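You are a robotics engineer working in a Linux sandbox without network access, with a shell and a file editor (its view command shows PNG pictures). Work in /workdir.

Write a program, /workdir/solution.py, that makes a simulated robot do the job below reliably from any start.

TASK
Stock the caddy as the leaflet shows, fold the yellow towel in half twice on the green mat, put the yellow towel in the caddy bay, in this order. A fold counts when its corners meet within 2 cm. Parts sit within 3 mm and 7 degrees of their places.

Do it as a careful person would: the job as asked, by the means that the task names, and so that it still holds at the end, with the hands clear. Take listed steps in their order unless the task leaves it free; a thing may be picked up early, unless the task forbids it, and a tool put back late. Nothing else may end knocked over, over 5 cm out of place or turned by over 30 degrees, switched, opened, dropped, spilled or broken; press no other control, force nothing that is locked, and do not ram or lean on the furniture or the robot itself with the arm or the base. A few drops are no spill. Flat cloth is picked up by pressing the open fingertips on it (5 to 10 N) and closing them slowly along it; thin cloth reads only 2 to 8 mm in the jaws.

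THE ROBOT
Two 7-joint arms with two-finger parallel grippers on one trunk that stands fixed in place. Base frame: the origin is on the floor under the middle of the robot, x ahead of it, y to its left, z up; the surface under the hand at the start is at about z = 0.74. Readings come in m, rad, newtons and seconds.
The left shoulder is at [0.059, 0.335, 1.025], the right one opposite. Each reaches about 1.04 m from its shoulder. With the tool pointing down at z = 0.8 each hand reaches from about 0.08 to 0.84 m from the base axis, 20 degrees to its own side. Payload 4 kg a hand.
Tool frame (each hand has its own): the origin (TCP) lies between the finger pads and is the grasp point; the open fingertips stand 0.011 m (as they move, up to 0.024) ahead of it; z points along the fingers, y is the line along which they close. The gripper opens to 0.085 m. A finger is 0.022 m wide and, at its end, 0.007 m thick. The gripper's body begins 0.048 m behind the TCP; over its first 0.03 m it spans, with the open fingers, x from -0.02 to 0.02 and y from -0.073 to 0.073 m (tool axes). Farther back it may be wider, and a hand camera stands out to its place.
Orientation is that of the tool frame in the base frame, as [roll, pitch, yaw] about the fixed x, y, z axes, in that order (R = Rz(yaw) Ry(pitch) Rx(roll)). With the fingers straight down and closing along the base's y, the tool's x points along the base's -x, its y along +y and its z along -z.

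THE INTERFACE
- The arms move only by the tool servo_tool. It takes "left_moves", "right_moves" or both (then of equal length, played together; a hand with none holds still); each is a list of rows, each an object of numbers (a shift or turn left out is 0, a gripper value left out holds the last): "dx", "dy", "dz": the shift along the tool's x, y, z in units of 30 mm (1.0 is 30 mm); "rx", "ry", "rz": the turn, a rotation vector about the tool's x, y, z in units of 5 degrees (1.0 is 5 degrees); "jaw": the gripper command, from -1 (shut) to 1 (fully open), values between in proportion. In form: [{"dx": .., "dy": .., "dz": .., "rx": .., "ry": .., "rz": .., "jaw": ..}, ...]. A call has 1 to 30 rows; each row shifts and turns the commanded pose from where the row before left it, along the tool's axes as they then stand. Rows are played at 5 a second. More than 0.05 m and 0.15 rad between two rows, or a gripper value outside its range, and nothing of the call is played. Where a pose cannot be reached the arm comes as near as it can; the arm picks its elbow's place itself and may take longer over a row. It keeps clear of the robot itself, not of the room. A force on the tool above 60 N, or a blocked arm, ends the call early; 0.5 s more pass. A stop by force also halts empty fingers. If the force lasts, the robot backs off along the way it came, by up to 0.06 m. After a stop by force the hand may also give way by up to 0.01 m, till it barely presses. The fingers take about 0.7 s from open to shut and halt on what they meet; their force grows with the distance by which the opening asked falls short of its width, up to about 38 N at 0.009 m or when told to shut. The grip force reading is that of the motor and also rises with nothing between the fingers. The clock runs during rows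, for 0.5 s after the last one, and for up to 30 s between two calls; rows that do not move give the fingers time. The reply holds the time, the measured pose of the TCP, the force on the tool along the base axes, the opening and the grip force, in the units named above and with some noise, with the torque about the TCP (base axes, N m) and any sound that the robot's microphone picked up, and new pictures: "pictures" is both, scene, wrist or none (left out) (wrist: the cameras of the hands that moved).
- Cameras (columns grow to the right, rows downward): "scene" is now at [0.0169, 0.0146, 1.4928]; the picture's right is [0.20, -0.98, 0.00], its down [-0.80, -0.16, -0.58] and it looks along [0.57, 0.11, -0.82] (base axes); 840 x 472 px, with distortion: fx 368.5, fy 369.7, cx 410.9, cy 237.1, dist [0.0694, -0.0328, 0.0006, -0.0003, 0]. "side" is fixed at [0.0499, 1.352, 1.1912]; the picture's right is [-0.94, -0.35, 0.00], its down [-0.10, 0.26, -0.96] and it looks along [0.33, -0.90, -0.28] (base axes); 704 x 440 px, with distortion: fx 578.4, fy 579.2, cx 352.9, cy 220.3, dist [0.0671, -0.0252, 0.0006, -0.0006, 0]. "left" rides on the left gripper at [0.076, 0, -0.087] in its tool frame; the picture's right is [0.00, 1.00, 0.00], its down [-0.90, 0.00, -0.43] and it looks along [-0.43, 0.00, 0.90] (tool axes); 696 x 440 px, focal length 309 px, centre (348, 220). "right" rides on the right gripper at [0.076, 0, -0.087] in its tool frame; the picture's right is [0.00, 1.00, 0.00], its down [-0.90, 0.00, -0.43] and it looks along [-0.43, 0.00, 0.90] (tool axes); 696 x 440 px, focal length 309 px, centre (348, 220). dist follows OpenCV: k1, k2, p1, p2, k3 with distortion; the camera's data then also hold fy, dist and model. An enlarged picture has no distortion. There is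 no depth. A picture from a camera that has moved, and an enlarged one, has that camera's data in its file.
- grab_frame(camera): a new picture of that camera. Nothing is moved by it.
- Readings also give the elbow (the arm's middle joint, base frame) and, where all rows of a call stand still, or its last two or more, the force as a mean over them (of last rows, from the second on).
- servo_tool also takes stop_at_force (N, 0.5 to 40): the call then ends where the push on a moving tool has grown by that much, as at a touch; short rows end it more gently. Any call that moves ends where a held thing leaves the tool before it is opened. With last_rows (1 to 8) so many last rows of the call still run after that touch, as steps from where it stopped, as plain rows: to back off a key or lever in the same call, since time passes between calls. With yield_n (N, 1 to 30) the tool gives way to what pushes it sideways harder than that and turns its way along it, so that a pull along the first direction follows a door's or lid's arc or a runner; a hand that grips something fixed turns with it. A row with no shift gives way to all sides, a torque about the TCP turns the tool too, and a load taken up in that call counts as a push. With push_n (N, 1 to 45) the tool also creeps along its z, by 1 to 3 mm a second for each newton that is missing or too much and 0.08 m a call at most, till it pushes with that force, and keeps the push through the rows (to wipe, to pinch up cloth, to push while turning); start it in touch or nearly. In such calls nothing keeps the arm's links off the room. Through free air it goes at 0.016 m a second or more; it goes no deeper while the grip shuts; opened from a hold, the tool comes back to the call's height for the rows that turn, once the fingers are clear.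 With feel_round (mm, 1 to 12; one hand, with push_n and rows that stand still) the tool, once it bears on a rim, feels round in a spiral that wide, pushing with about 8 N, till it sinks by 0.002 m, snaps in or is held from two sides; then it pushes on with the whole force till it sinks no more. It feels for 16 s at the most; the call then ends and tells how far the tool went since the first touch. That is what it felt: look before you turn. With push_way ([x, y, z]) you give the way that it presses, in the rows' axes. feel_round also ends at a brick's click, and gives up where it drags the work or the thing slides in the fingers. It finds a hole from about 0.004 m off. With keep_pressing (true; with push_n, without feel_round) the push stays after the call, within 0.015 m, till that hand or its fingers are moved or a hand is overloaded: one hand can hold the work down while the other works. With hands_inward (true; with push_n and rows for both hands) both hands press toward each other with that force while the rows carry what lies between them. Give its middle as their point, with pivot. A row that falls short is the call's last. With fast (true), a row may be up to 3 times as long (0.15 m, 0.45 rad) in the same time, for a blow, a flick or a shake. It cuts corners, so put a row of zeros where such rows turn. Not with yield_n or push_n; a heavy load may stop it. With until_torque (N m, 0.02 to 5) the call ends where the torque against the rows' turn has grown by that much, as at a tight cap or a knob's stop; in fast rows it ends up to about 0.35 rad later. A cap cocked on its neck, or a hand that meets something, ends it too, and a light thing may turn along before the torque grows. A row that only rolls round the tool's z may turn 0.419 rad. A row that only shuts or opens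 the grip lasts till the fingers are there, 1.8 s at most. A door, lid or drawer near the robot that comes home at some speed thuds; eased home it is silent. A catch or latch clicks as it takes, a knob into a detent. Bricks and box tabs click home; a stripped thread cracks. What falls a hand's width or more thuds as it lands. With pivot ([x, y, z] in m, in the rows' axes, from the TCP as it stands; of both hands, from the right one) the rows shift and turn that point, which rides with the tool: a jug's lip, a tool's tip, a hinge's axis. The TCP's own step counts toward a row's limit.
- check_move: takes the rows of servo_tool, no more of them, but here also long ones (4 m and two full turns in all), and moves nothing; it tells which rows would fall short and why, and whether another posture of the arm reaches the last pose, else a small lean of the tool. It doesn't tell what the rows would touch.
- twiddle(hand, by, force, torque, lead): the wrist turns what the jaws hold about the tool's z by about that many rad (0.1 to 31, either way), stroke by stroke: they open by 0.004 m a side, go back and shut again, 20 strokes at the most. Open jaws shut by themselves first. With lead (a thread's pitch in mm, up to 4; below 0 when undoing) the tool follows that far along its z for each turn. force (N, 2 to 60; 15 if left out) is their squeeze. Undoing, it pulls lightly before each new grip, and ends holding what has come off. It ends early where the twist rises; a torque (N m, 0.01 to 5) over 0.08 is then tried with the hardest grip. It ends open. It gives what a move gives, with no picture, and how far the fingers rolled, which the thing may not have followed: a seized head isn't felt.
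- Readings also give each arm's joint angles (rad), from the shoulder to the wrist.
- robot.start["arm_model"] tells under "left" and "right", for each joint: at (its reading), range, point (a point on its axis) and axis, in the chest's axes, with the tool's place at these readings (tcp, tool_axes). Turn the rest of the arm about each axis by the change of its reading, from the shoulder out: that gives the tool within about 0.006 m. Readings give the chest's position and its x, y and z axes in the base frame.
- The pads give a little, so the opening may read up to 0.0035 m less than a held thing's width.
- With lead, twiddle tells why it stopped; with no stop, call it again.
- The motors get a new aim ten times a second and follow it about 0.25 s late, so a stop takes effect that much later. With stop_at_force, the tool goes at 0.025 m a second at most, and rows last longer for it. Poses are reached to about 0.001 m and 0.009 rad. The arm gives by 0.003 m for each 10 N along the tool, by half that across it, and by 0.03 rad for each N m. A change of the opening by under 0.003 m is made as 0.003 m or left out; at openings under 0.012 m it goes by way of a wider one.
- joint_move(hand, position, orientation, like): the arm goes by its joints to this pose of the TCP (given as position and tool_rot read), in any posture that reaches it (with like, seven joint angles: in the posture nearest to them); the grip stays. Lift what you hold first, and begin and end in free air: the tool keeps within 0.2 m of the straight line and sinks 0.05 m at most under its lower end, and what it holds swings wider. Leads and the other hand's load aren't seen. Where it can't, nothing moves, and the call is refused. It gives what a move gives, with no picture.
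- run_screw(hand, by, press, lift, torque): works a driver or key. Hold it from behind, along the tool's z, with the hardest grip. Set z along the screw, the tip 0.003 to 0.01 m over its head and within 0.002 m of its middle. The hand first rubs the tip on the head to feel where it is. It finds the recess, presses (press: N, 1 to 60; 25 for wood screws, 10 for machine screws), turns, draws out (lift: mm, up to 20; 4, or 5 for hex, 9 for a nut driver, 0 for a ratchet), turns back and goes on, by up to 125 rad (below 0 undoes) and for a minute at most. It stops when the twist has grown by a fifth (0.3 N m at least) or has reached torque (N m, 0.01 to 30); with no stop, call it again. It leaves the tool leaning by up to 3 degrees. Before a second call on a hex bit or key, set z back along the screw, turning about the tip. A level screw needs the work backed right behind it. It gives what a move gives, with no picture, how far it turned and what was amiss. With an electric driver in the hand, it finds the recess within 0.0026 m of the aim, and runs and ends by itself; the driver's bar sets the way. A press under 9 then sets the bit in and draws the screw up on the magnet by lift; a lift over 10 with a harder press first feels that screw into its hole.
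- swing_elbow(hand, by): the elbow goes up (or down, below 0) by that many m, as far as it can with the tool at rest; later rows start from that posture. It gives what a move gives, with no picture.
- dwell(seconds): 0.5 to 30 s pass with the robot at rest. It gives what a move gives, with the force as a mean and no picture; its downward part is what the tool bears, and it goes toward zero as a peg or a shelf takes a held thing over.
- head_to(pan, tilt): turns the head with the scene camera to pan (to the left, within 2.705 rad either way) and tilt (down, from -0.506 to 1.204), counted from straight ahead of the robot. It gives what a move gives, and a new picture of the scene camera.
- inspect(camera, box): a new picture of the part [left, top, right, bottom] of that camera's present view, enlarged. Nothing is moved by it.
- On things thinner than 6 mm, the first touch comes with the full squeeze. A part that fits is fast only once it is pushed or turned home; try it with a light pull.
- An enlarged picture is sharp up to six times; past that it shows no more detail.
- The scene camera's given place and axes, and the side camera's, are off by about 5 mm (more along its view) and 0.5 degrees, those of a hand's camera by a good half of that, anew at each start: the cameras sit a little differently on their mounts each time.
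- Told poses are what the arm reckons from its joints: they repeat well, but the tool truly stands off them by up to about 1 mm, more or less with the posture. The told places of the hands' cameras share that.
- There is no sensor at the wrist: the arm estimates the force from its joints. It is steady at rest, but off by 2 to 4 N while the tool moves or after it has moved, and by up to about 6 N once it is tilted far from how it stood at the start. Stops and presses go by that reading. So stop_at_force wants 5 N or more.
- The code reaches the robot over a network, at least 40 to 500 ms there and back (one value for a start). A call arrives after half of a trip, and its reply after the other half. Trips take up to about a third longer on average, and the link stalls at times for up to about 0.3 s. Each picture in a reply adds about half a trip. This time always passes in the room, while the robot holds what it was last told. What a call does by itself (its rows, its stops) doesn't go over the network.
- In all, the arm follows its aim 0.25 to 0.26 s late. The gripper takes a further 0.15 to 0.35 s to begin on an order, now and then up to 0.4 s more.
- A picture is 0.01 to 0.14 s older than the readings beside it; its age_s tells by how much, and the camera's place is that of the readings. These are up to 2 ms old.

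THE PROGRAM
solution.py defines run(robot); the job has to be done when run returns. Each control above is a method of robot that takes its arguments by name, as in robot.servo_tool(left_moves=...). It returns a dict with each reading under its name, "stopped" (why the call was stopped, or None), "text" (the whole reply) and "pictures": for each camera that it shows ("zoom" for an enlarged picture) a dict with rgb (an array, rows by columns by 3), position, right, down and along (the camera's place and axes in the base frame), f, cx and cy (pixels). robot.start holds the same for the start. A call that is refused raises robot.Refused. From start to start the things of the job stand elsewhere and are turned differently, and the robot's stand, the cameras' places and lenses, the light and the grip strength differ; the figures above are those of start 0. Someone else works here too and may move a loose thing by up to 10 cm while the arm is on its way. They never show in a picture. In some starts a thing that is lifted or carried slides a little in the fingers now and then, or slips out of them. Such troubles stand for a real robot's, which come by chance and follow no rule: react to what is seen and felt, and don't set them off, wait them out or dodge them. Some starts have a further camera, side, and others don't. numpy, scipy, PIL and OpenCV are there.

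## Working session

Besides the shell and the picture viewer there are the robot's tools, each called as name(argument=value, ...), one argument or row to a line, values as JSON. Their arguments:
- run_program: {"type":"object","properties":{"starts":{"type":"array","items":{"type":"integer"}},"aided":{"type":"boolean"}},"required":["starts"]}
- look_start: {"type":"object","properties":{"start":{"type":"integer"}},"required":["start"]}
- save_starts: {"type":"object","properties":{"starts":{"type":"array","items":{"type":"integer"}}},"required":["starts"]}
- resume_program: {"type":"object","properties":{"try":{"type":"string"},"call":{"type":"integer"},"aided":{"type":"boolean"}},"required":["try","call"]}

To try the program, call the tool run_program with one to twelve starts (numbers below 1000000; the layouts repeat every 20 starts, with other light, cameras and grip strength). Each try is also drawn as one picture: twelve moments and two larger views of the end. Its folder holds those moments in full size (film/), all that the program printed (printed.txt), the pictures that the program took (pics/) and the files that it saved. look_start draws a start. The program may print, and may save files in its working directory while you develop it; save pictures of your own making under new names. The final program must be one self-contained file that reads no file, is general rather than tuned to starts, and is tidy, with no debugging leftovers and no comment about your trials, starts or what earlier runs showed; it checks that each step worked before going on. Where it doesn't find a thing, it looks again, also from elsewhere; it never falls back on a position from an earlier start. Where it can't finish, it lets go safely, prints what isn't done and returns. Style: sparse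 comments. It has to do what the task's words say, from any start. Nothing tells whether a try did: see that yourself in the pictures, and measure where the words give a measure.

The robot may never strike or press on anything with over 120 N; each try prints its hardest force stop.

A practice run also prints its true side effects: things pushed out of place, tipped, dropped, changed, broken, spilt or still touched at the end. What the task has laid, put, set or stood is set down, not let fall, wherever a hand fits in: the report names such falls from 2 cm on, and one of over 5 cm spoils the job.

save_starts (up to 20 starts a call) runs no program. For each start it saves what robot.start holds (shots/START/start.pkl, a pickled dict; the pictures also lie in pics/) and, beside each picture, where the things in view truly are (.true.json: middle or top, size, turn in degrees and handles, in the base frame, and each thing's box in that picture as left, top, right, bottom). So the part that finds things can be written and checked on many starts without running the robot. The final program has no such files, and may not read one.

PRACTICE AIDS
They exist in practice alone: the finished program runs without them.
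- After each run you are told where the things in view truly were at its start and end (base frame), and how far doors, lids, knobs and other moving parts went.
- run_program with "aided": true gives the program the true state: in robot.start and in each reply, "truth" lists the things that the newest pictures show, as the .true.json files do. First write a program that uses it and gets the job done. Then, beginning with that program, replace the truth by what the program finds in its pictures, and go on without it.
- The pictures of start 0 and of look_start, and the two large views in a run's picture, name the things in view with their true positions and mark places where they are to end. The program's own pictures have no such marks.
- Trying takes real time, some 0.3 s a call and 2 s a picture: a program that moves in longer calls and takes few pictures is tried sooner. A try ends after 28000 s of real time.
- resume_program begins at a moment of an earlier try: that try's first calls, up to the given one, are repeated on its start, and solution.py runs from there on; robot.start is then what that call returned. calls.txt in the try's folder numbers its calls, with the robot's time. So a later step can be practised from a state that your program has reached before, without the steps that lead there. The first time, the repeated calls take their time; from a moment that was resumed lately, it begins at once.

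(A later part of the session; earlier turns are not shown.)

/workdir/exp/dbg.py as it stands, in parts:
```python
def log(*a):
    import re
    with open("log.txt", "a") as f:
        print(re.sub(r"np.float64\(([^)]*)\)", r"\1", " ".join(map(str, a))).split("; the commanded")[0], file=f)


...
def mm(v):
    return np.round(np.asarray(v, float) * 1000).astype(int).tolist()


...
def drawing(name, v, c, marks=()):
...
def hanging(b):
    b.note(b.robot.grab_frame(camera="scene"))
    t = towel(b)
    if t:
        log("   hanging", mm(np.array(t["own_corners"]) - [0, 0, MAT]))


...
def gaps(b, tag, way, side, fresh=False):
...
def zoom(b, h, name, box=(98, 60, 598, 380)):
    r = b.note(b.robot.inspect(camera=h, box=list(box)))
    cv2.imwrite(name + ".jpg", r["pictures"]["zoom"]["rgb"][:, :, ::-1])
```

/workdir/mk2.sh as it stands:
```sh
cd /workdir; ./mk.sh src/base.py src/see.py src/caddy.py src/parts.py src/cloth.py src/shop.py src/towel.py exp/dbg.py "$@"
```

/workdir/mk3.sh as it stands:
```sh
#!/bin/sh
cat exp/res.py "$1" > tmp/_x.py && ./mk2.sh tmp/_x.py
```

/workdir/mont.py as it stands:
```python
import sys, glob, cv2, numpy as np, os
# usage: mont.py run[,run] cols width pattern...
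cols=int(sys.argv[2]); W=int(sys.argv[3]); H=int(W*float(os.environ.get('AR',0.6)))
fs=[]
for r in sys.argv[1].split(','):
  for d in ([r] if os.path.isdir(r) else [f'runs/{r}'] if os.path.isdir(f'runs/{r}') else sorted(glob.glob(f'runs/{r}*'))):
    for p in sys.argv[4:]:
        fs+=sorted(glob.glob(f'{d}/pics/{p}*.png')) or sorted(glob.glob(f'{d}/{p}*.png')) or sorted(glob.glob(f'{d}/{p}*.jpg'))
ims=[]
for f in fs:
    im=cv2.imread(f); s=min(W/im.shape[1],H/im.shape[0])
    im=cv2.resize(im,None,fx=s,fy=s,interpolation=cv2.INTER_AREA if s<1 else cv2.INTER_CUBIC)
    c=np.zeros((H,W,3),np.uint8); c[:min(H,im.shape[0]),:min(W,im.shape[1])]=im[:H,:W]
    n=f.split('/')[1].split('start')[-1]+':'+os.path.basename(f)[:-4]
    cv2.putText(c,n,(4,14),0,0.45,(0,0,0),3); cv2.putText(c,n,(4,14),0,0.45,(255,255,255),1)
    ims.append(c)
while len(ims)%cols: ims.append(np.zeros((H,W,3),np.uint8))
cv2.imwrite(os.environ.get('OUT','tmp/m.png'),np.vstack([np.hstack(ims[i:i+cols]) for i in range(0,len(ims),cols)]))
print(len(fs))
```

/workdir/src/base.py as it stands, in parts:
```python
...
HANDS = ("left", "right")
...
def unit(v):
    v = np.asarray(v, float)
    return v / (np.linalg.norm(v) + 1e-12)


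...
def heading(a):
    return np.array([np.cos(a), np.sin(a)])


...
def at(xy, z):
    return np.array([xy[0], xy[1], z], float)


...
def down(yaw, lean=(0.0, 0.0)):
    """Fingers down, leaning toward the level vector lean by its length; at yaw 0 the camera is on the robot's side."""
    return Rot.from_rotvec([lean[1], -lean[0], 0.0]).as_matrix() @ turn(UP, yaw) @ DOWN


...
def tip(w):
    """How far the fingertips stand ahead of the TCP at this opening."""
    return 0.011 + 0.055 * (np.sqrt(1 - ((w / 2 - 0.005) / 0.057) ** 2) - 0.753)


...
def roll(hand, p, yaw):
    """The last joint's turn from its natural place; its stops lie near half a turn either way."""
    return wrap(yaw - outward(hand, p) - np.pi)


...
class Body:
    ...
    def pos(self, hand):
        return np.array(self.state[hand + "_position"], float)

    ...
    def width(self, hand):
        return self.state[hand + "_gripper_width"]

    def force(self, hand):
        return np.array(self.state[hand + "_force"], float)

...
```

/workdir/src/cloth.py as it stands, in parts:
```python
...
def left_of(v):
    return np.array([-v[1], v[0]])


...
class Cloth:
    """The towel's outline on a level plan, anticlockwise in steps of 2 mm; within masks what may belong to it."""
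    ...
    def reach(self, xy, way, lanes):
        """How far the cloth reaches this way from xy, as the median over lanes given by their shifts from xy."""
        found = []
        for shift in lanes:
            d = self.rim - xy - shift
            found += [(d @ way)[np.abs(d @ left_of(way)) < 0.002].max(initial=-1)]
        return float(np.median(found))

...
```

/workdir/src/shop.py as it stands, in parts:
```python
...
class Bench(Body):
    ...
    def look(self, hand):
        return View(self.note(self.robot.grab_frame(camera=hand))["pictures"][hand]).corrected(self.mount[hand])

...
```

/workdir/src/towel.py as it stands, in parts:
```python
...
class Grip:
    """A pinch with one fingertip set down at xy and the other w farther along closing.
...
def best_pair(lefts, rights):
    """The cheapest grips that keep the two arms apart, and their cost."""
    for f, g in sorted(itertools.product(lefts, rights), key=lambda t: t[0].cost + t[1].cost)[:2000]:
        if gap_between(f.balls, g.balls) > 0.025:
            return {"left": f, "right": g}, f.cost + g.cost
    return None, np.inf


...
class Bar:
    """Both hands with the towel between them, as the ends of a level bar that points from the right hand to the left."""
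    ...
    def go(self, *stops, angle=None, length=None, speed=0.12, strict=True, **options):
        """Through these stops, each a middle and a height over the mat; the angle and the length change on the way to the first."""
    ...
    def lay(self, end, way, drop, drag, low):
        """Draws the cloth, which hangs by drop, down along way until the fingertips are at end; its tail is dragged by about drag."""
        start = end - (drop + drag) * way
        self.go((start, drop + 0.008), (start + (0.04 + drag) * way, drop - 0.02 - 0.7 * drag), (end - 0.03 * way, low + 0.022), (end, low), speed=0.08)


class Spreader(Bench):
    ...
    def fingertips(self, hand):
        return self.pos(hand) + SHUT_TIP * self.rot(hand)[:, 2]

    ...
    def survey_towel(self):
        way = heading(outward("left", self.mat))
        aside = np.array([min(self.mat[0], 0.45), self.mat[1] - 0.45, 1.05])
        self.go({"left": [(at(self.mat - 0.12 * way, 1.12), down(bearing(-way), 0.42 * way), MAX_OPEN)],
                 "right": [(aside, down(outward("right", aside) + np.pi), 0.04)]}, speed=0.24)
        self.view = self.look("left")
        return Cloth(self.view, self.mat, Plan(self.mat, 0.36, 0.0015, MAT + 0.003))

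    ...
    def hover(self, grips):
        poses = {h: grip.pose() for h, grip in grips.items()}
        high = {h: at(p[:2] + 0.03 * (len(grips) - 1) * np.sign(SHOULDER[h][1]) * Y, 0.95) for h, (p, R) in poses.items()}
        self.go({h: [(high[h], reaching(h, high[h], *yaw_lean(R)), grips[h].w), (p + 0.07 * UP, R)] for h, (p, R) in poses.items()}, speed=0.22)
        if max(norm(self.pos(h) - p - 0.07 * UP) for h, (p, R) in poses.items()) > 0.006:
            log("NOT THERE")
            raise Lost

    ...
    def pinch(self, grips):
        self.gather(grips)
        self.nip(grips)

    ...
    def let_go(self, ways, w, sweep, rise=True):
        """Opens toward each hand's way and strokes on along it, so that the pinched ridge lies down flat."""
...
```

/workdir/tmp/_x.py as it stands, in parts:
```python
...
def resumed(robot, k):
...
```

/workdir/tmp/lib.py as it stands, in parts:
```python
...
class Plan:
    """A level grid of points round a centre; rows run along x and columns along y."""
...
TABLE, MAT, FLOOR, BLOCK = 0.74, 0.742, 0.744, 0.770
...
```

resume_program(
  try="033_start10",
  call=223,
  aided=true,
)

```text
start 10: the program crashed; ended at 493 s after 31 calls; force stops 0; side effects: caddy towel is still touched; picture: runs/037_start10/film.png
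truly, at the start (base frame, m): mix oil bottle middle [0.46, -0.238, 0.789], turned -170.0 degrees; mix oil bottle middle [0.539, -0.357, 0.789], turned 48.0 degrees; fuel stabilizer bottle middle [0.474, -0.36, 0.796], turned -10.0 degrees; grease jar middle [0.371, -0.373, 0.769], turned 135.0 degrees; plug socket middle [0.271, -0.398, 0.771], turned -79.0 degrees; long spark plug middle [0.31, -0.232, 0.787], turned 0.0 degrees; long spark plug middle [0.31, -0.28, 0.787], turned 0.0 degrees; tire gauge middle [0.31, -0.328, 0.808], turned 0.0 degrees; yellow towel middle [0.5, 0.298, 0.766], its own corners [[0.487, 0.302, 0.743], [0.51, 0.2, 0.781], [0.452, 0.229, 0.75], [0.556, 0.335, 0.743]], 20% lying open; green mat top [0.45, 0.285, 0.742], turned -90.0 degrees; caddy bay top [0.369, -0.06, 0.744], turned -90.0 degrees; tractor caddy middle [0.425, -0.06, 0.757], turned -90.0 degrees; leaflet middle [0.789, -0.165, 0.873], turned -93.0 degrees
truly, at the end (base frame, m): mix oil bottle middle [0.46, -0.238, 0.789], turned -170.0 degrees; mix oil bottle middle [0.539, -0.357, 0.789], turned 48.0 degrees; fuel stabilizer bottle middle [0.474, -0.36, 0.796], turned -10.0 degrees; grease jar middle [0.371, -0.373, 0.769], turned 135.0 degrees; plug socket middle [0.271, -0.398, 0.771], turned -79.0 degrees; long spark plug middle [0.31, -0.232, 0.787], turned 0.0 degrees; long spark plug middle [0.31, -0.28, 0.787], turned 0.0 degrees; tire gauge middle [0.31, -0.328, 0.808], turned 0.0 degrees; yellow towel middle [0.458, 0.212, 0.762], its own corners [[0.521, 0.28, 0.743], [0.497, 0.277, 0.837], [0.497, 0.292, 0.808], [0.522, 0.278, 0.75]], 22% lying open; green mat top [0.45, 0.285, 0.742], turned -90.0 degrees; caddy bay top [0.369, -0.06, 0.744],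 turned -90.0 degrees; tractor caddy middle [0.425, -0.06, 0.757], turned -90.0 degrees; starter pawl box middle [0.35, 0.65, 0.75], turned 7.0 degrees; leaflet middle [0.789, -0.165, 0.873], turned -93.0 degrees
Traceback (most recent call last):
  File "solution.py", line 1513, in run
    bar.go((bar.middle - 0.03 * X, 0.08), (bar.middle - 0.09 * X, drop + 0.02), (end - (drop + 0.02) * X, drop + 0.05), angle=np.pi / 2, speed=0.1)
    ~~~~~~^^^^^^^^^^^^^^^^^^^^^^^^^^^^^^^^^^^^^^^^^^^^^^^^^^^^^^^^^^^^^^^^^^^^^^^^^^^^^^^^^^^^^^^^^^^^^^^^^^^^^^^^^^^^^^^^^^^^^^^^^^^^^^^^^^^^^^^^^
  File "solution.py", line 1006, in go
    raise Lost
<run_path>.Lost
```

```bash
cd /workdir; cat runs/037_start10/log.txt | cut -c1-200 | grep -v "towel \[\["; AR=0.6 python3 mont.py 037_start10 3 520 'p[0-9]' 's[0-9]' 'it0[129]'
```

```text
   gaps before max 12 [(0, [0, 0, 1]), (2, [-10, 0, 3]), (3, [-7, 1, 3]), (1, [-4, -3, 12])]
   down [4.5, 2.7] [3.6, 3.7] [0.05, 0.05]
   gaps gathered max 32 [(0, [0, 0, 1]), (3, [5, 0, 4]), (2, [5, 1, 7]), (1, [13, -6, 30])]
   pinched [0.0036, 0.0016]
   gaps pinched max 51 [(0, [0, 0, 1]), (3, [1, 0, 9]), (2, [19, 1, 23]), (1, [17, -5, 49])]
   hanging [[521, 280, 1], [367, 288, 209], [369, 293, 183], [519, 280, 9]]
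   gaps laid max 38 [(0, [0, 0, 1]), (3, [1, 0, 7]), (2, [2, 13, 13]), (1, [3, 8, 38])]
   gaps free max 34 [(0, [0, 0, 1]), (2, [-12, 13, 1]), (3, [0, 1, 5]), (1, [-21, 8, 26])]
   gaps before max 34 [(0, [0, 0, 1]), (2, [-12, 13, 1]), (3, [0, 1, 5]), (1, [-21, 8, 26])]
      > 488.6 the right forearm leant on something, up to 17 N
   down [3.7, 2.7] [1.9, 7.3] [0.1, 0.05]
   gaps gathered max 29 [(0, [0, 0, 0]), (2, [-12, 13, 1]), (3, [-1, -1, 1]), (1, [-9, 2, 28])]
      > 491.7 the right forearm leant on something, up to 25 N
   pinched [0.004, 0.0032]
   gaps pinched max 48 [(0, [0, 0, 1]), (3, [-1, -2, 8]), (2, [-2, 9, 18]), (1, [-3, -2, 49])]
      > 493.3 the left forearm leant on something, up to 60 N
      > 493.3 hardest press of base, trunk or arm so far: 60 N
      > 493.3 stopped in row 5 (left hand): the arm was blocked (forearm on the other arm)
LOST True [0.004, 0.0032]
4
```

View /workdir/tmp/m.png

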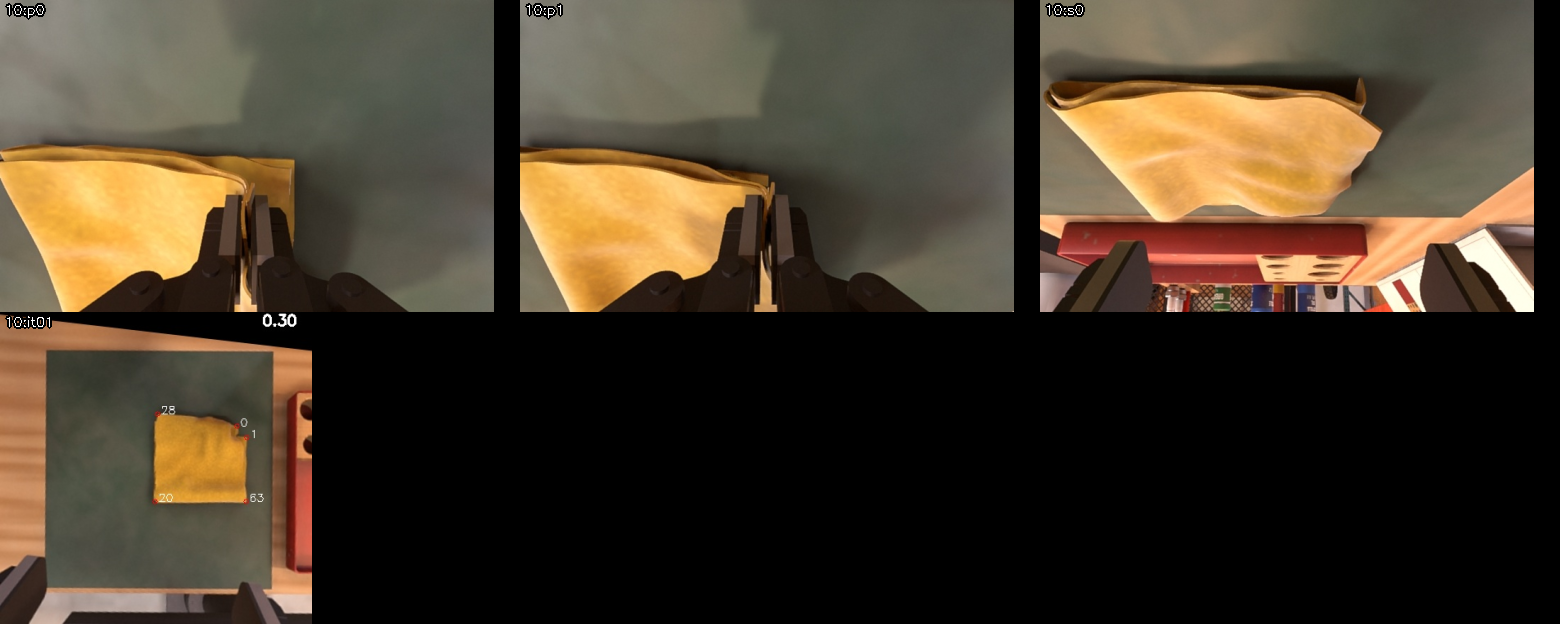

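```bash
cd /workdir && cat > exp/v7.py <<'EOF'


def clamp(b, grips, stack):
    poses, paths = {}, {}
    for h, g in grips.items():
        heel = g.xy + g.w * g.closing

        def pose(w, z, shift=0.0):
            R = down(g.yaw, stack / (max(w, 0.014) + 0.007) * g.closing + g.side * heading(g.yaw))
            across = R[:, 1] * np.sign(R[:2, 1] @ g.closing)
            return at(heel, MAT + z + stack + 0.011 * abs(np.sin(g.side))) - w / 2 * across - tip(w) * R[:, 2], R

        widths = np.linspace(g.w, 0.014, 9)
        poses[h] = [pose(g.w, 0.03), pose(g.w, 0.005)]
        paths[h] = [(*pose(g.w, 0.005), g.w)] * 4 + [(*pose(v, 0.005), w) for v, w in zip(widths, list(widths[1:]) + [0.014])]
    b.go(poses, speed=0.1)
    b.go(paths, push_n=5)
    log("   down", [round(1000 * (b.fingertips(h)[2] - MAT), 1) for h in grips], [round(b.force(h)[2], 1) for h in grips], [grips[h].side for h in grips])
    gaps(b, "gathered", -X, Y, True)
    zoom(b, "left", "gl%d" % b.round)
    zoom(b, "right", "gr%d" % b.round)
    b.go({h: [(b.pos(h) + at(0.004 * k * grips[h].closing, z / 1000), None, 0.0) for k, z in ((0, 0.5), (0.5, 1), (1, 1.5), (1, 1.5), (1, 2), (1, 2), (1, 6), (1, 12), (1, 20))] for h in grips})
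    log("   pinched", [b.width(h) for h in grips])
    gaps(b, "pinched", -X, Y, True)


def run(robot):
    b = resumed(robot, 10)
    b.stocked = []
    posts = b.posts()
    for b.round, (w, stack) in enumerate(WS):
        cloth = b.survey_towel()
        drawing("it%02d" % b.round, b.view, cloth)
        gaps(b, "before", -X, Y)
        quad = cloth.quad()
        k = np.argmin((quad + np.roll(quad, -1, 0))[:, 0])
        v = unit(quad[k] - quad[(k + 1) % 4])
        u = -left_of(v)
        lanes = np.linspace(-0.01, 0.01, 3)
        front = cloth.centre - u * (cloth.reach(cloth.centre, -u, np.outer(lanes, v)) - 0.025)
        ways = []
        for h, s, inset in zip(HANDS, (1, -1), (0.02, 0.02)):
            xy = front + s * v * (cloth.reach(front, s * v, np.outer(lanes, u)) - inset)
            xy = xy - u * (cloth.reach(xy, -u, np.outer(lanes, v) * 0.7) + 0.005)
            ways.append([g for g in Grip(xy, u, w, 0.08).ways(h, posts) if abs(g.side) in (0.05, 0.1)])
        grips = best_pair(*ways)[0]
        b.hover(grips)
        clamp(b, grips, stack)
        bar = Bar(b)
        drop = 0.16 - w + 0.012
        end = np.array([0.42, 0.21])
        bar.go((bar.middle + 0.03 * X, 0.08), (bar.middle + 0.09 * X, drop + 0.02), (end + (drop + 0.02) * X, drop + 0.05), angle=np.pi / 2, length=bar.length + 0.002, speed=0.1)
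        hanging(b)
        bar.lay(end, -X, drop, 0.02, 0.012)
        gaps(b, "laid", -X, Y, True)
        b.let_go({h: -X for h in HANDS}, 0.02, 0.02)
        gaps(b, "free", -X, Y, True)
    drawing("it09", b.view, b.survey_towel())


WS = ((0.05, 0.0045),) * 4
EOF
./mk3.sh exp/v7.py
```

```text
(no output)
```

resume_program(
  try="033_start10",
  call=223,
  aided=true,
)

```text
start 10: the program ran to its end; ended at 573 s after 74 calls; force stops 0; side effects: none; picture: runs/038_start10/film.png
truly, at the start (base frame, m): mix oil bottle middle [0.46, -0.238, 0.789], turned -170.0 degrees; mix oil bottle middle [0.539, -0.357, 0.789], turned 48.0 degrees; fuel stabilizer bottle middle [0.474, -0.36, 0.796], turned -10.0 degrees; grease jar middle [0.371, -0.373, 0.769], turned 135.0 degrees; plug socket middle [0.271, -0.398, 0.771], turned -79.0 degrees; long spark plug middle [0.31, -0.232, 0.787], turned 0.0 degrees; long spark plug middle [0.31, -0.28, 0.787], turned 0.0 degrees; tire gauge middle [0.31, -0.328, 0.808], turned 0.0 degrees; yellow towel middle [0.5, 0.298, 0.766], its own corners [[0.487, 0.302, 0.743], [0.51, 0.2, 0.781], [0.452, 0.229, 0.75], [0.556, 0.335, 0.743]], 20% lying open; green mat top [0.45, 0.285, 0.742], turned -90.0 degrees; caddy bay top [0.369, -0.06, 0.744], turned -90.0 degrees; tractor caddy middle [0.425, -0.06, 0.757], turned -90.0 degrees; leaflet middle [0.789, -0.165, 0.873], turned -93.0 degrees
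truly, at the end (base frame, m): mix oil bottle middle [0.46, -0.238, 0.789], turned -170.0 degrees; mix oil bottle middle [0.539, -0.357, 0.789], turned 48.0 degrees; fuel stabilizer bottle middle [0.474, -0.36, 0.796], turned -10.0 degrees; grease jar middle [0.371, -0.373, 0.769], turned 135.0 degrees; plug socket middle [0.271, -0.398, 0.771], turned -79.0 degrees; long spark plug middle [0.31, -0.232, 0.787], turned 0.0 degrees; long spark plug middle [0.31, -0.28, 0.787], turned 0.0 degrees; tire gauge middle [0.31, -0.328, 0.808], turned 0.0 degrees; yellow towel middle [0.455, 0.203, 0.748], its own corners [[0.57, 0.27, 0.743], [0.487, 0.262, 0.75], [0.526, 0.239, 0.747], [0.562, 0.272, 0.748]], 31% lying open; green mat top [0.45, 0.285, 0.742], turned -90.0 degrees; caddy bay top [0.369, -0.06, 0.744], turned -90.0 degrees; tractor caddy middle [0.425, -0.06, 0.757], turned -90.0 degrees; leaflet middle [0.789, -0.165, 0.873], turned -93.0 degrees
```

```bash
cd /workdir; cat runs/038_start10/log.txt | cut -c1-200 | grep -v "towel \[\["; AR=0.6 python3 mont.py 038_start10 4 400 'gl' 'gr' 'it0[1239]'
```

```text
   gaps before max 12 [(0, [0, 0, 1]), (2, [-10, 0, 3]), (3, [-7, 1, 3]), (1, [-4, -3, 12])]
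   down [4.3, 3.1] [1.1, 3.3] [0.1, 0.05]
   gaps gathered max 11 [(0, [0, 0, 1]), (3, [-7, 2, 3]), (2, [-8, 0, 4]), (1, [-1, -3, 11])]
   pinched [0.0121, 0.004]
   gaps pinched max 12 [(0, [0, 0, 1]), (2, [-11, -2, 4]), (3, [-10, 0, 4]), (1, [-3, -6, 11])]
   hanging [[555, 277, 38], [574, 276, 66], [566, 278, 55], [560, 279, 38]]
   gaps laid max 23 [(0, [0, 0, 1]), (2, [12, 5, 4]), (3, [-2, 1, 5]), (1, [20, 4, 11])]
   gaps free max 38 [(0, [0, 0, 1]), (2, [19, 2, 4]), (3, [-1, 0, 5]), (1, [36, 5, 10])]
   gaps before max 38 [(0, [0, 0, 1]), (2, [19, 2, 4]), (3, [-1, 0, 5]), (1, [36, 5, 10])]
   down [3.9, 3.6] [5.5, 4.1] [0.05, 0.1]
   gaps gathered max 43 [(0, [0, 0, 1]), (2, [16, 0, 5]), (3, [-5, -2, 5]), (1, [37, 5, 12])]
   pinched [0.004, 0.0049]
   gaps pinched max 50 [(0, [0, 0, 1]), (2, [13, -2, 4]), (3, [-7, -5, 5]), (1, [41, 7, 11])]
   hanging [[572, 266, 23], [582, 280, 88], [576, 273, 55], [574, 264, 25]]
   gaps laid max 62 [(0, [0, 0, 1]), (2, [26, 10, 4]), (3, [-1, -3, 5]), (1, [57, 18, 12])]
   gaps free max 61 [(0, [0, 0, 1]), (2, [29, -6, 5]), (3, [1, -4, 5]), (1, [60, 6, 12])]
   gaps before max 61 [(0, [0, 0, 1]), (2, [29, -6, 5]), (3, [1, -4, 5]), (1, [60, 6, 12])]
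   down [4.0, 3.3] [2.3, 4.7] [0.05, 0.1]
   gaps gathered max 65 [(0, [0, 0, 1]), (2, [28, -5, 5]), (3, [-1, -5, 5]), (1, [62, 9, 12])]
   pinched [0.004, 0.0085]
   gaps pinched max 65 [(0, [0, 0, 1]), (3, [0, -3, 5]), (2, [29, -4, 6]), (1, [63, 9, 12])]
   hanging [[561, 282, 21], [578, 283, 99], [580, 272, 58], [563, 278, 25]]
   gaps laid max 67 [(0, [0, 0, 1]), (3, [1, -1, 5]), (2, [30, -5, 6]), (1, [66, 2, 11])]
   gaps free max 68 [(0, [0, 0, 1]), (3, [0, -5, 5]), (2, [28, -30, 6]), (1, [66, -12, 11])]
   gaps before max 68 [(0, [0, 0, 1]), (3, [0, -5, 5]), (2, [28, -30, 6]), (1, [66, -12, 11])]
   down [4.6, 3.8] [2.2, 5.0] [0.05, 0.1]
   gaps gathered max 68 [(0, [0, 0, 1]), (3, [0, -6, 5]), (2, [27, -30, 6]), (1, [66, -11, 10])]
   pinched [0.0036, 0.0056]
   gaps pinched max 70 [(0, [0, 0, 1]), (3, [-3, -8, 4]), (2, [27, -37, 5]), (1, [66, -15, 10])]
   hanging [[571, 267, 9], [583, 271, 104], [566, 252, 61], [572, 277, 21]]
   gaps laid max 79 [(0, [0, 0, 1]), (3, [6, 6, 4]), (2, [40, -18, 5]), (1, [79, 1, 8])]
   gaps free max 84 [(0, [0, 0, 1]), (2, [44, -31, 5]), (3, [8, 2, 6]), (1, [83, -8, 8])]
12
```

View /workdir/tmp/m.png

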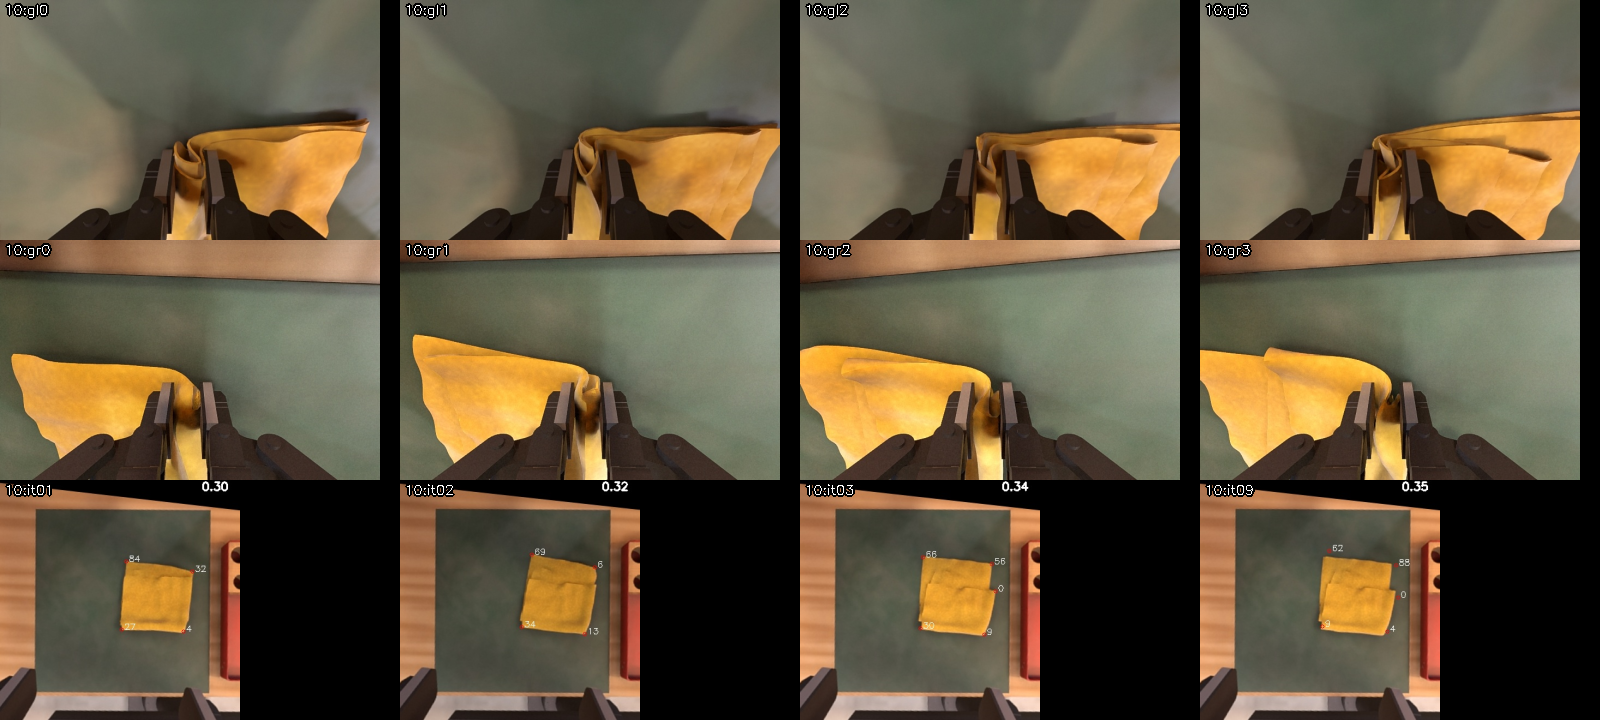

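```bash
cd /workdir && cat > exp/carry.py <<'EOF'


def heel_pose(g, w, tilt, z):
    R = down(g.yaw, tilt * g.closing + g.side * heading(g.yaw))
    across = R[:, 1] * np.sign(R[:2, 1] @ g.closing)
    return at(g.xy + g.w * g.closing, MAT + z + 0.011 * abs(np.sin(g.side))) - w / 2 * across - tip(w) * R[:, 2], R


def clamp(b, grips, stack=0.004):
    tilt = {h: stack / (g.w + 0.007) for h, g in grips.items()}
    b.go({h: [heel_pose(g, g.w, tilt[h], z) for z in (0.035, 0.01)] for h, g in grips.items()}, speed=0.1)
    paths = {}
    for h, g in grips.items():
        widths = np.linspace(g.w, 0.014, 6)
        paths[h] = [(*heel_pose(g, g.w, tilt[h], 0.01), g.w)] * 4 + [(*heel_pose(g, v, tilt[h], 0.01), w) for v, w in zip(widths, list(widths[1:]) + [0.014])]
    b.go(paths, push_n=5)
    log("   down", [round(1000 * (b.fingertips(h)[2] - MAT), 1) for h in grips], [round(b.force(h)[2], 1) for h in grips], [grips[h].side for h in grips])
    b.go({h: [(b.pos(h) + at(0.004 * k * grips[h].closing, z / 1000), None, 0.0) for k, z in ((0, 0.5), (0.5, 1), (1, 1.5), (1, 1.5), (1, 2), (1, 2), (1, 6), (1, 12), (1, 20))] for h in grips})


def gentle(b, grips, height=0.0085):
    tilt = {h: (height - 0.0005) / (g.w + 0.007) for h, g in grips.items()}
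    b.go({h: [heel_pose(g, g.w, tilt[h], z) for z in (0.035, height)] for h, g in grips.items()}, speed=0.07)
    b.go({h: [(heel_pose(g, v, tilt[h], height)[0], None, v) for v in np.linspace(g.w, 0.014, 5)[1:]] + [(heel_pose(g, 0.004, tilt[h], height)[0], None, 0.0)] * 6 for h, g in grips.items()})


def deepen(b, grips, rise=0.016):
    log("   first", [b.width(h) for h in grips])
    p = {h: b.pos(h) for h in grips}
    b.go({h: [(p[h] + at(0.008 * g.closing, rise),)] + [(None, None, 0.016)] * 5 for h, g in grips.items()}, speed=0.05)
    b.go({h: [(p[h] + at(0.016 * g.closing, -0.001),)] + [(None, None, 0.0)] * 5 + [(p[h] + at(0.016 * g.closing, 0.02),)] for h, g in grips.items()}, speed=0.04)


VARIANTS = {"A": ((0.03, 0.03), None), "B": ((0.03, 0.026), clamp), "C": ((0.026, 0.022), clamp), "D": ((0.034, 0.03), clamp),
            "E": ((0.021, 0.021), lambda b, g: (gentle(b, g), deepen(b, g)))}


def take_square(b, cloth, name):
    depths, how = VARIANTS[name]
    posts = b.posts()
    quad = cloth.quad()
    k = np.argmin((quad + np.roll(quad, -1, 0))[:, 0])
    v = unit(quad[k] - quad[(k + 1) % 4])
    u = -left_of(v)
    lanes = np.linspace(-0.01, 0.01, 3)

    def toe(cloth, front, s, inset):
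        xy = front + s * v * (cloth.reach(front, s * v, np.outer(lanes, u)) - inset)
        return xy - u * (cloth.reach(xy, -u, np.outer(lanes, v) * 0.7) + 0.007)

    front = cloth.centre - u * (cloth.reach(cloth.centre, -u, np.outer(lanes, v)) - 0.025)
    insets = dict(zip(HANDS, (0.019, 0.015)))
    grips = best_pair(*(Grip(toe(cloth, front, s, insets[h]), u, depth + 0.007, 0.15).ways(h, posts) for h, s, depth in zip(HANDS, (1, -1), depths)))[0]
    b.hover(grips)
    for h, s in zip(HANDS, (1, -1)):
        close = Cloth(b.look(h), b.mat, Plan(cloth.centre, 0.14, 0.001, MAT + 0.005))
        xy = toe(close, front, s, insets[h])
        log("   toe moved", mm([(xy - grips[h].xy) @ u, (xy - grips[h].xy) @ v]))
        grips[h].xy = xy
    if how:
        how(b, grips)
    else:
        b.pinch(grips)
    log("   variant", name, [b.width(h) for h in grips])
    return u, v, 0.165 - max(depths)


def mat_cycle(b, name):
    cloth = b.survey_towel()
    drawing("it%02d" % b.round, b.view, cloth)
    u, v, drop = take_square(b, cloth, name)
    bar = Bar(b)
    end = np.array([max(b.mat[0] - 0.16, 0.41), b.mat[1] - 0.06])
    bar.go((bar.middle + 0.03 * X, 0.08), (bar.middle + 0.09 * X, drop + 0.02), (end + (drop + 0.02) * X, drop + 0.05), angle=np.pi / 2, speed=0.1)
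    hanging(b)
    bar.lay(end, -X, drop, 0.02, 0.012)
    b.let_go({h: -X for h in HANDS}, 0.02, 0.0)
    gaps(b, "free " + name, -X, Y, True)
EOF
cat > exp/v8.py <<'EOF'


def run(robot):
    b = resumed(robot, 10)
    b.stocked = []
    gaps(b, "before", -X, Y, True)
    for b.round, name in enumerate("CBE"):
        mat_cycle(b, name)
    drawing("it09", b.view, b.survey_towel())
EOF
cat exp/carry.py exp/v8.py > tmp/_v.py; ./mk3.sh tmp/_v.py
```

```text
(no output)
```

resume_program(
  try="033_start10",
  call=223,
  aided=true,
)

```text
start 10: the program ran to its end; ended at 535 s after 49 calls; force stops 0; side effects: none; picture: runs/039_start10/film.png
truly, at the start (base frame, m): mix oil bottle middle [0.46, -0.238, 0.789], turned -170.0 degrees; mix oil bottle middle [0.539, -0.357, 0.789], turned 48.0 degrees; fuel stabilizer bottle middle [0.474, -0.36, 0.796], turned -10.0 degrees; grease jar middle [0.371, -0.373, 0.769], turned 135.0 degrees; plug socket middle [0.271, -0.398, 0.771], turned -79.0 degrees; long spark plug middle [0.31, -0.232, 0.787], turned 0.0 degrees; long spark plug middle [0.31, -0.28, 0.787], turned 0.0 degrees; tire gauge middle [0.31, -0.328, 0.808], turned 0.0 degrees; yellow towel middle [0.5, 0.298, 0.766], its own corners [[0.487, 0.302, 0.743], [0.51, 0.2, 0.781], [0.452, 0.229, 0.75], [0.556, 0.335, 0.743]], 20% lying open; green mat top [0.45, 0.285, 0.742], turned -90.0 degrees; caddy bay top [0.369, -0.06, 0.744], turned -90.0 degrees; tractor caddy middle [0.425, -0.06, 0.757], turned -90.0 degrees; leaflet middle [0.789, -0.165, 0.873], turned -93.0 degrees
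truly, at the end (base frame, m): mix oil bottle middle [0.46, -0.238, 0.789], turned -170.0 degrees; mix oil bottle middle [0.539, -0.357, 0.789], turned 48.0 degrees; fuel stabilizer bottle middle [0.474, -0.36, 0.796], turned -10.0 degrees; grease jar middle [0.371, -0.373, 0.769], turned 135.0 degrees; plug socket middle [0.271, -0.398, 0.771], turned -79.0 degrees; long spark plug middle [0.31, -0.232, 0.787], turned 0.0 degrees; long spark plug middle [0.31, -0.28, 0.787], turned 0.0 degrees; tire gauge middle [0.31, -0.328, 0.808], turned 0.0 degrees; yellow towel middle [0.466, 0.233, 0.747], its own corners [[0.545, 0.313, 0.743], [0.514, 0.309, 0.753], [0.544, 0.295, 0.746], [0.541, 0.314, 0.747]], 26% lying open; green mat top [0.45, 0.285, 0.742], turned -90.0 degrees; caddy bay top [0.369, -0.06, 0.744], turned -90.0 degrees; tractor caddy middle [0.425, -0.06, 0.757], turned -90.0 degrees; leaflet middle [0.789, -0.165, 0.873], turned -93.0 degrees
```

```bash
cd /workdir; cat runs/039_start10/log.txt | cut -c1-200 | grep -v "towel \[\["
```

```text
   gaps before max 12 [(0, [0, 0, 1]), (2, [-10, 0, 3]), (3, [-7, 1, 3]), (1, [-4, -3, 12])]
   toe moved [1, -1]
   toe moved [1, 1]
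   down [5.0, 3.1] [4.6, 5.0] [0.1, -0.15]
   variant C [0.004, 0.002]
   hanging [[563, 302, 53], [591, 296, 59], [584, 305, 52], [574, 307, 48]]
   gaps free C max 13 [(0, [0, 0, 1]), (3, [-10, 5, 2]), (2, [-10, 3, 4]), (1, [-4, -1, 12])]
   toe moved [1, -1]
   toe moved [2, 1]
   down [4.5, 3.6] [4.7, 2.9] [0.05, -0.2]
   variant B [0.0095, 0.0043]
   hanging [[557, 299, 52], [578, 299, 67], [569, 291, 51], [563, 294, 47]]
   gaps free B max 17 [(0, [0, 0, 1]), (3, [-7, 1, 2]), (2, [-5, 1, 4]), (1, [6, 4, 12])]
   toe moved [-1, -2]
   toe moved [0, 2]
   first [0.0036, 0.0049]
   variant E [0.0036, 0.002]
   hanging [[565, 304, 44], [579, 305, 82], [570, 290, 52], [566, 307, 50]]
   gaps free E max 34 [(0, [0, 0, 1]), (2, [1, -18, 4]), (3, [4, 1, 5]), (1, [31, -4, 11])]
```

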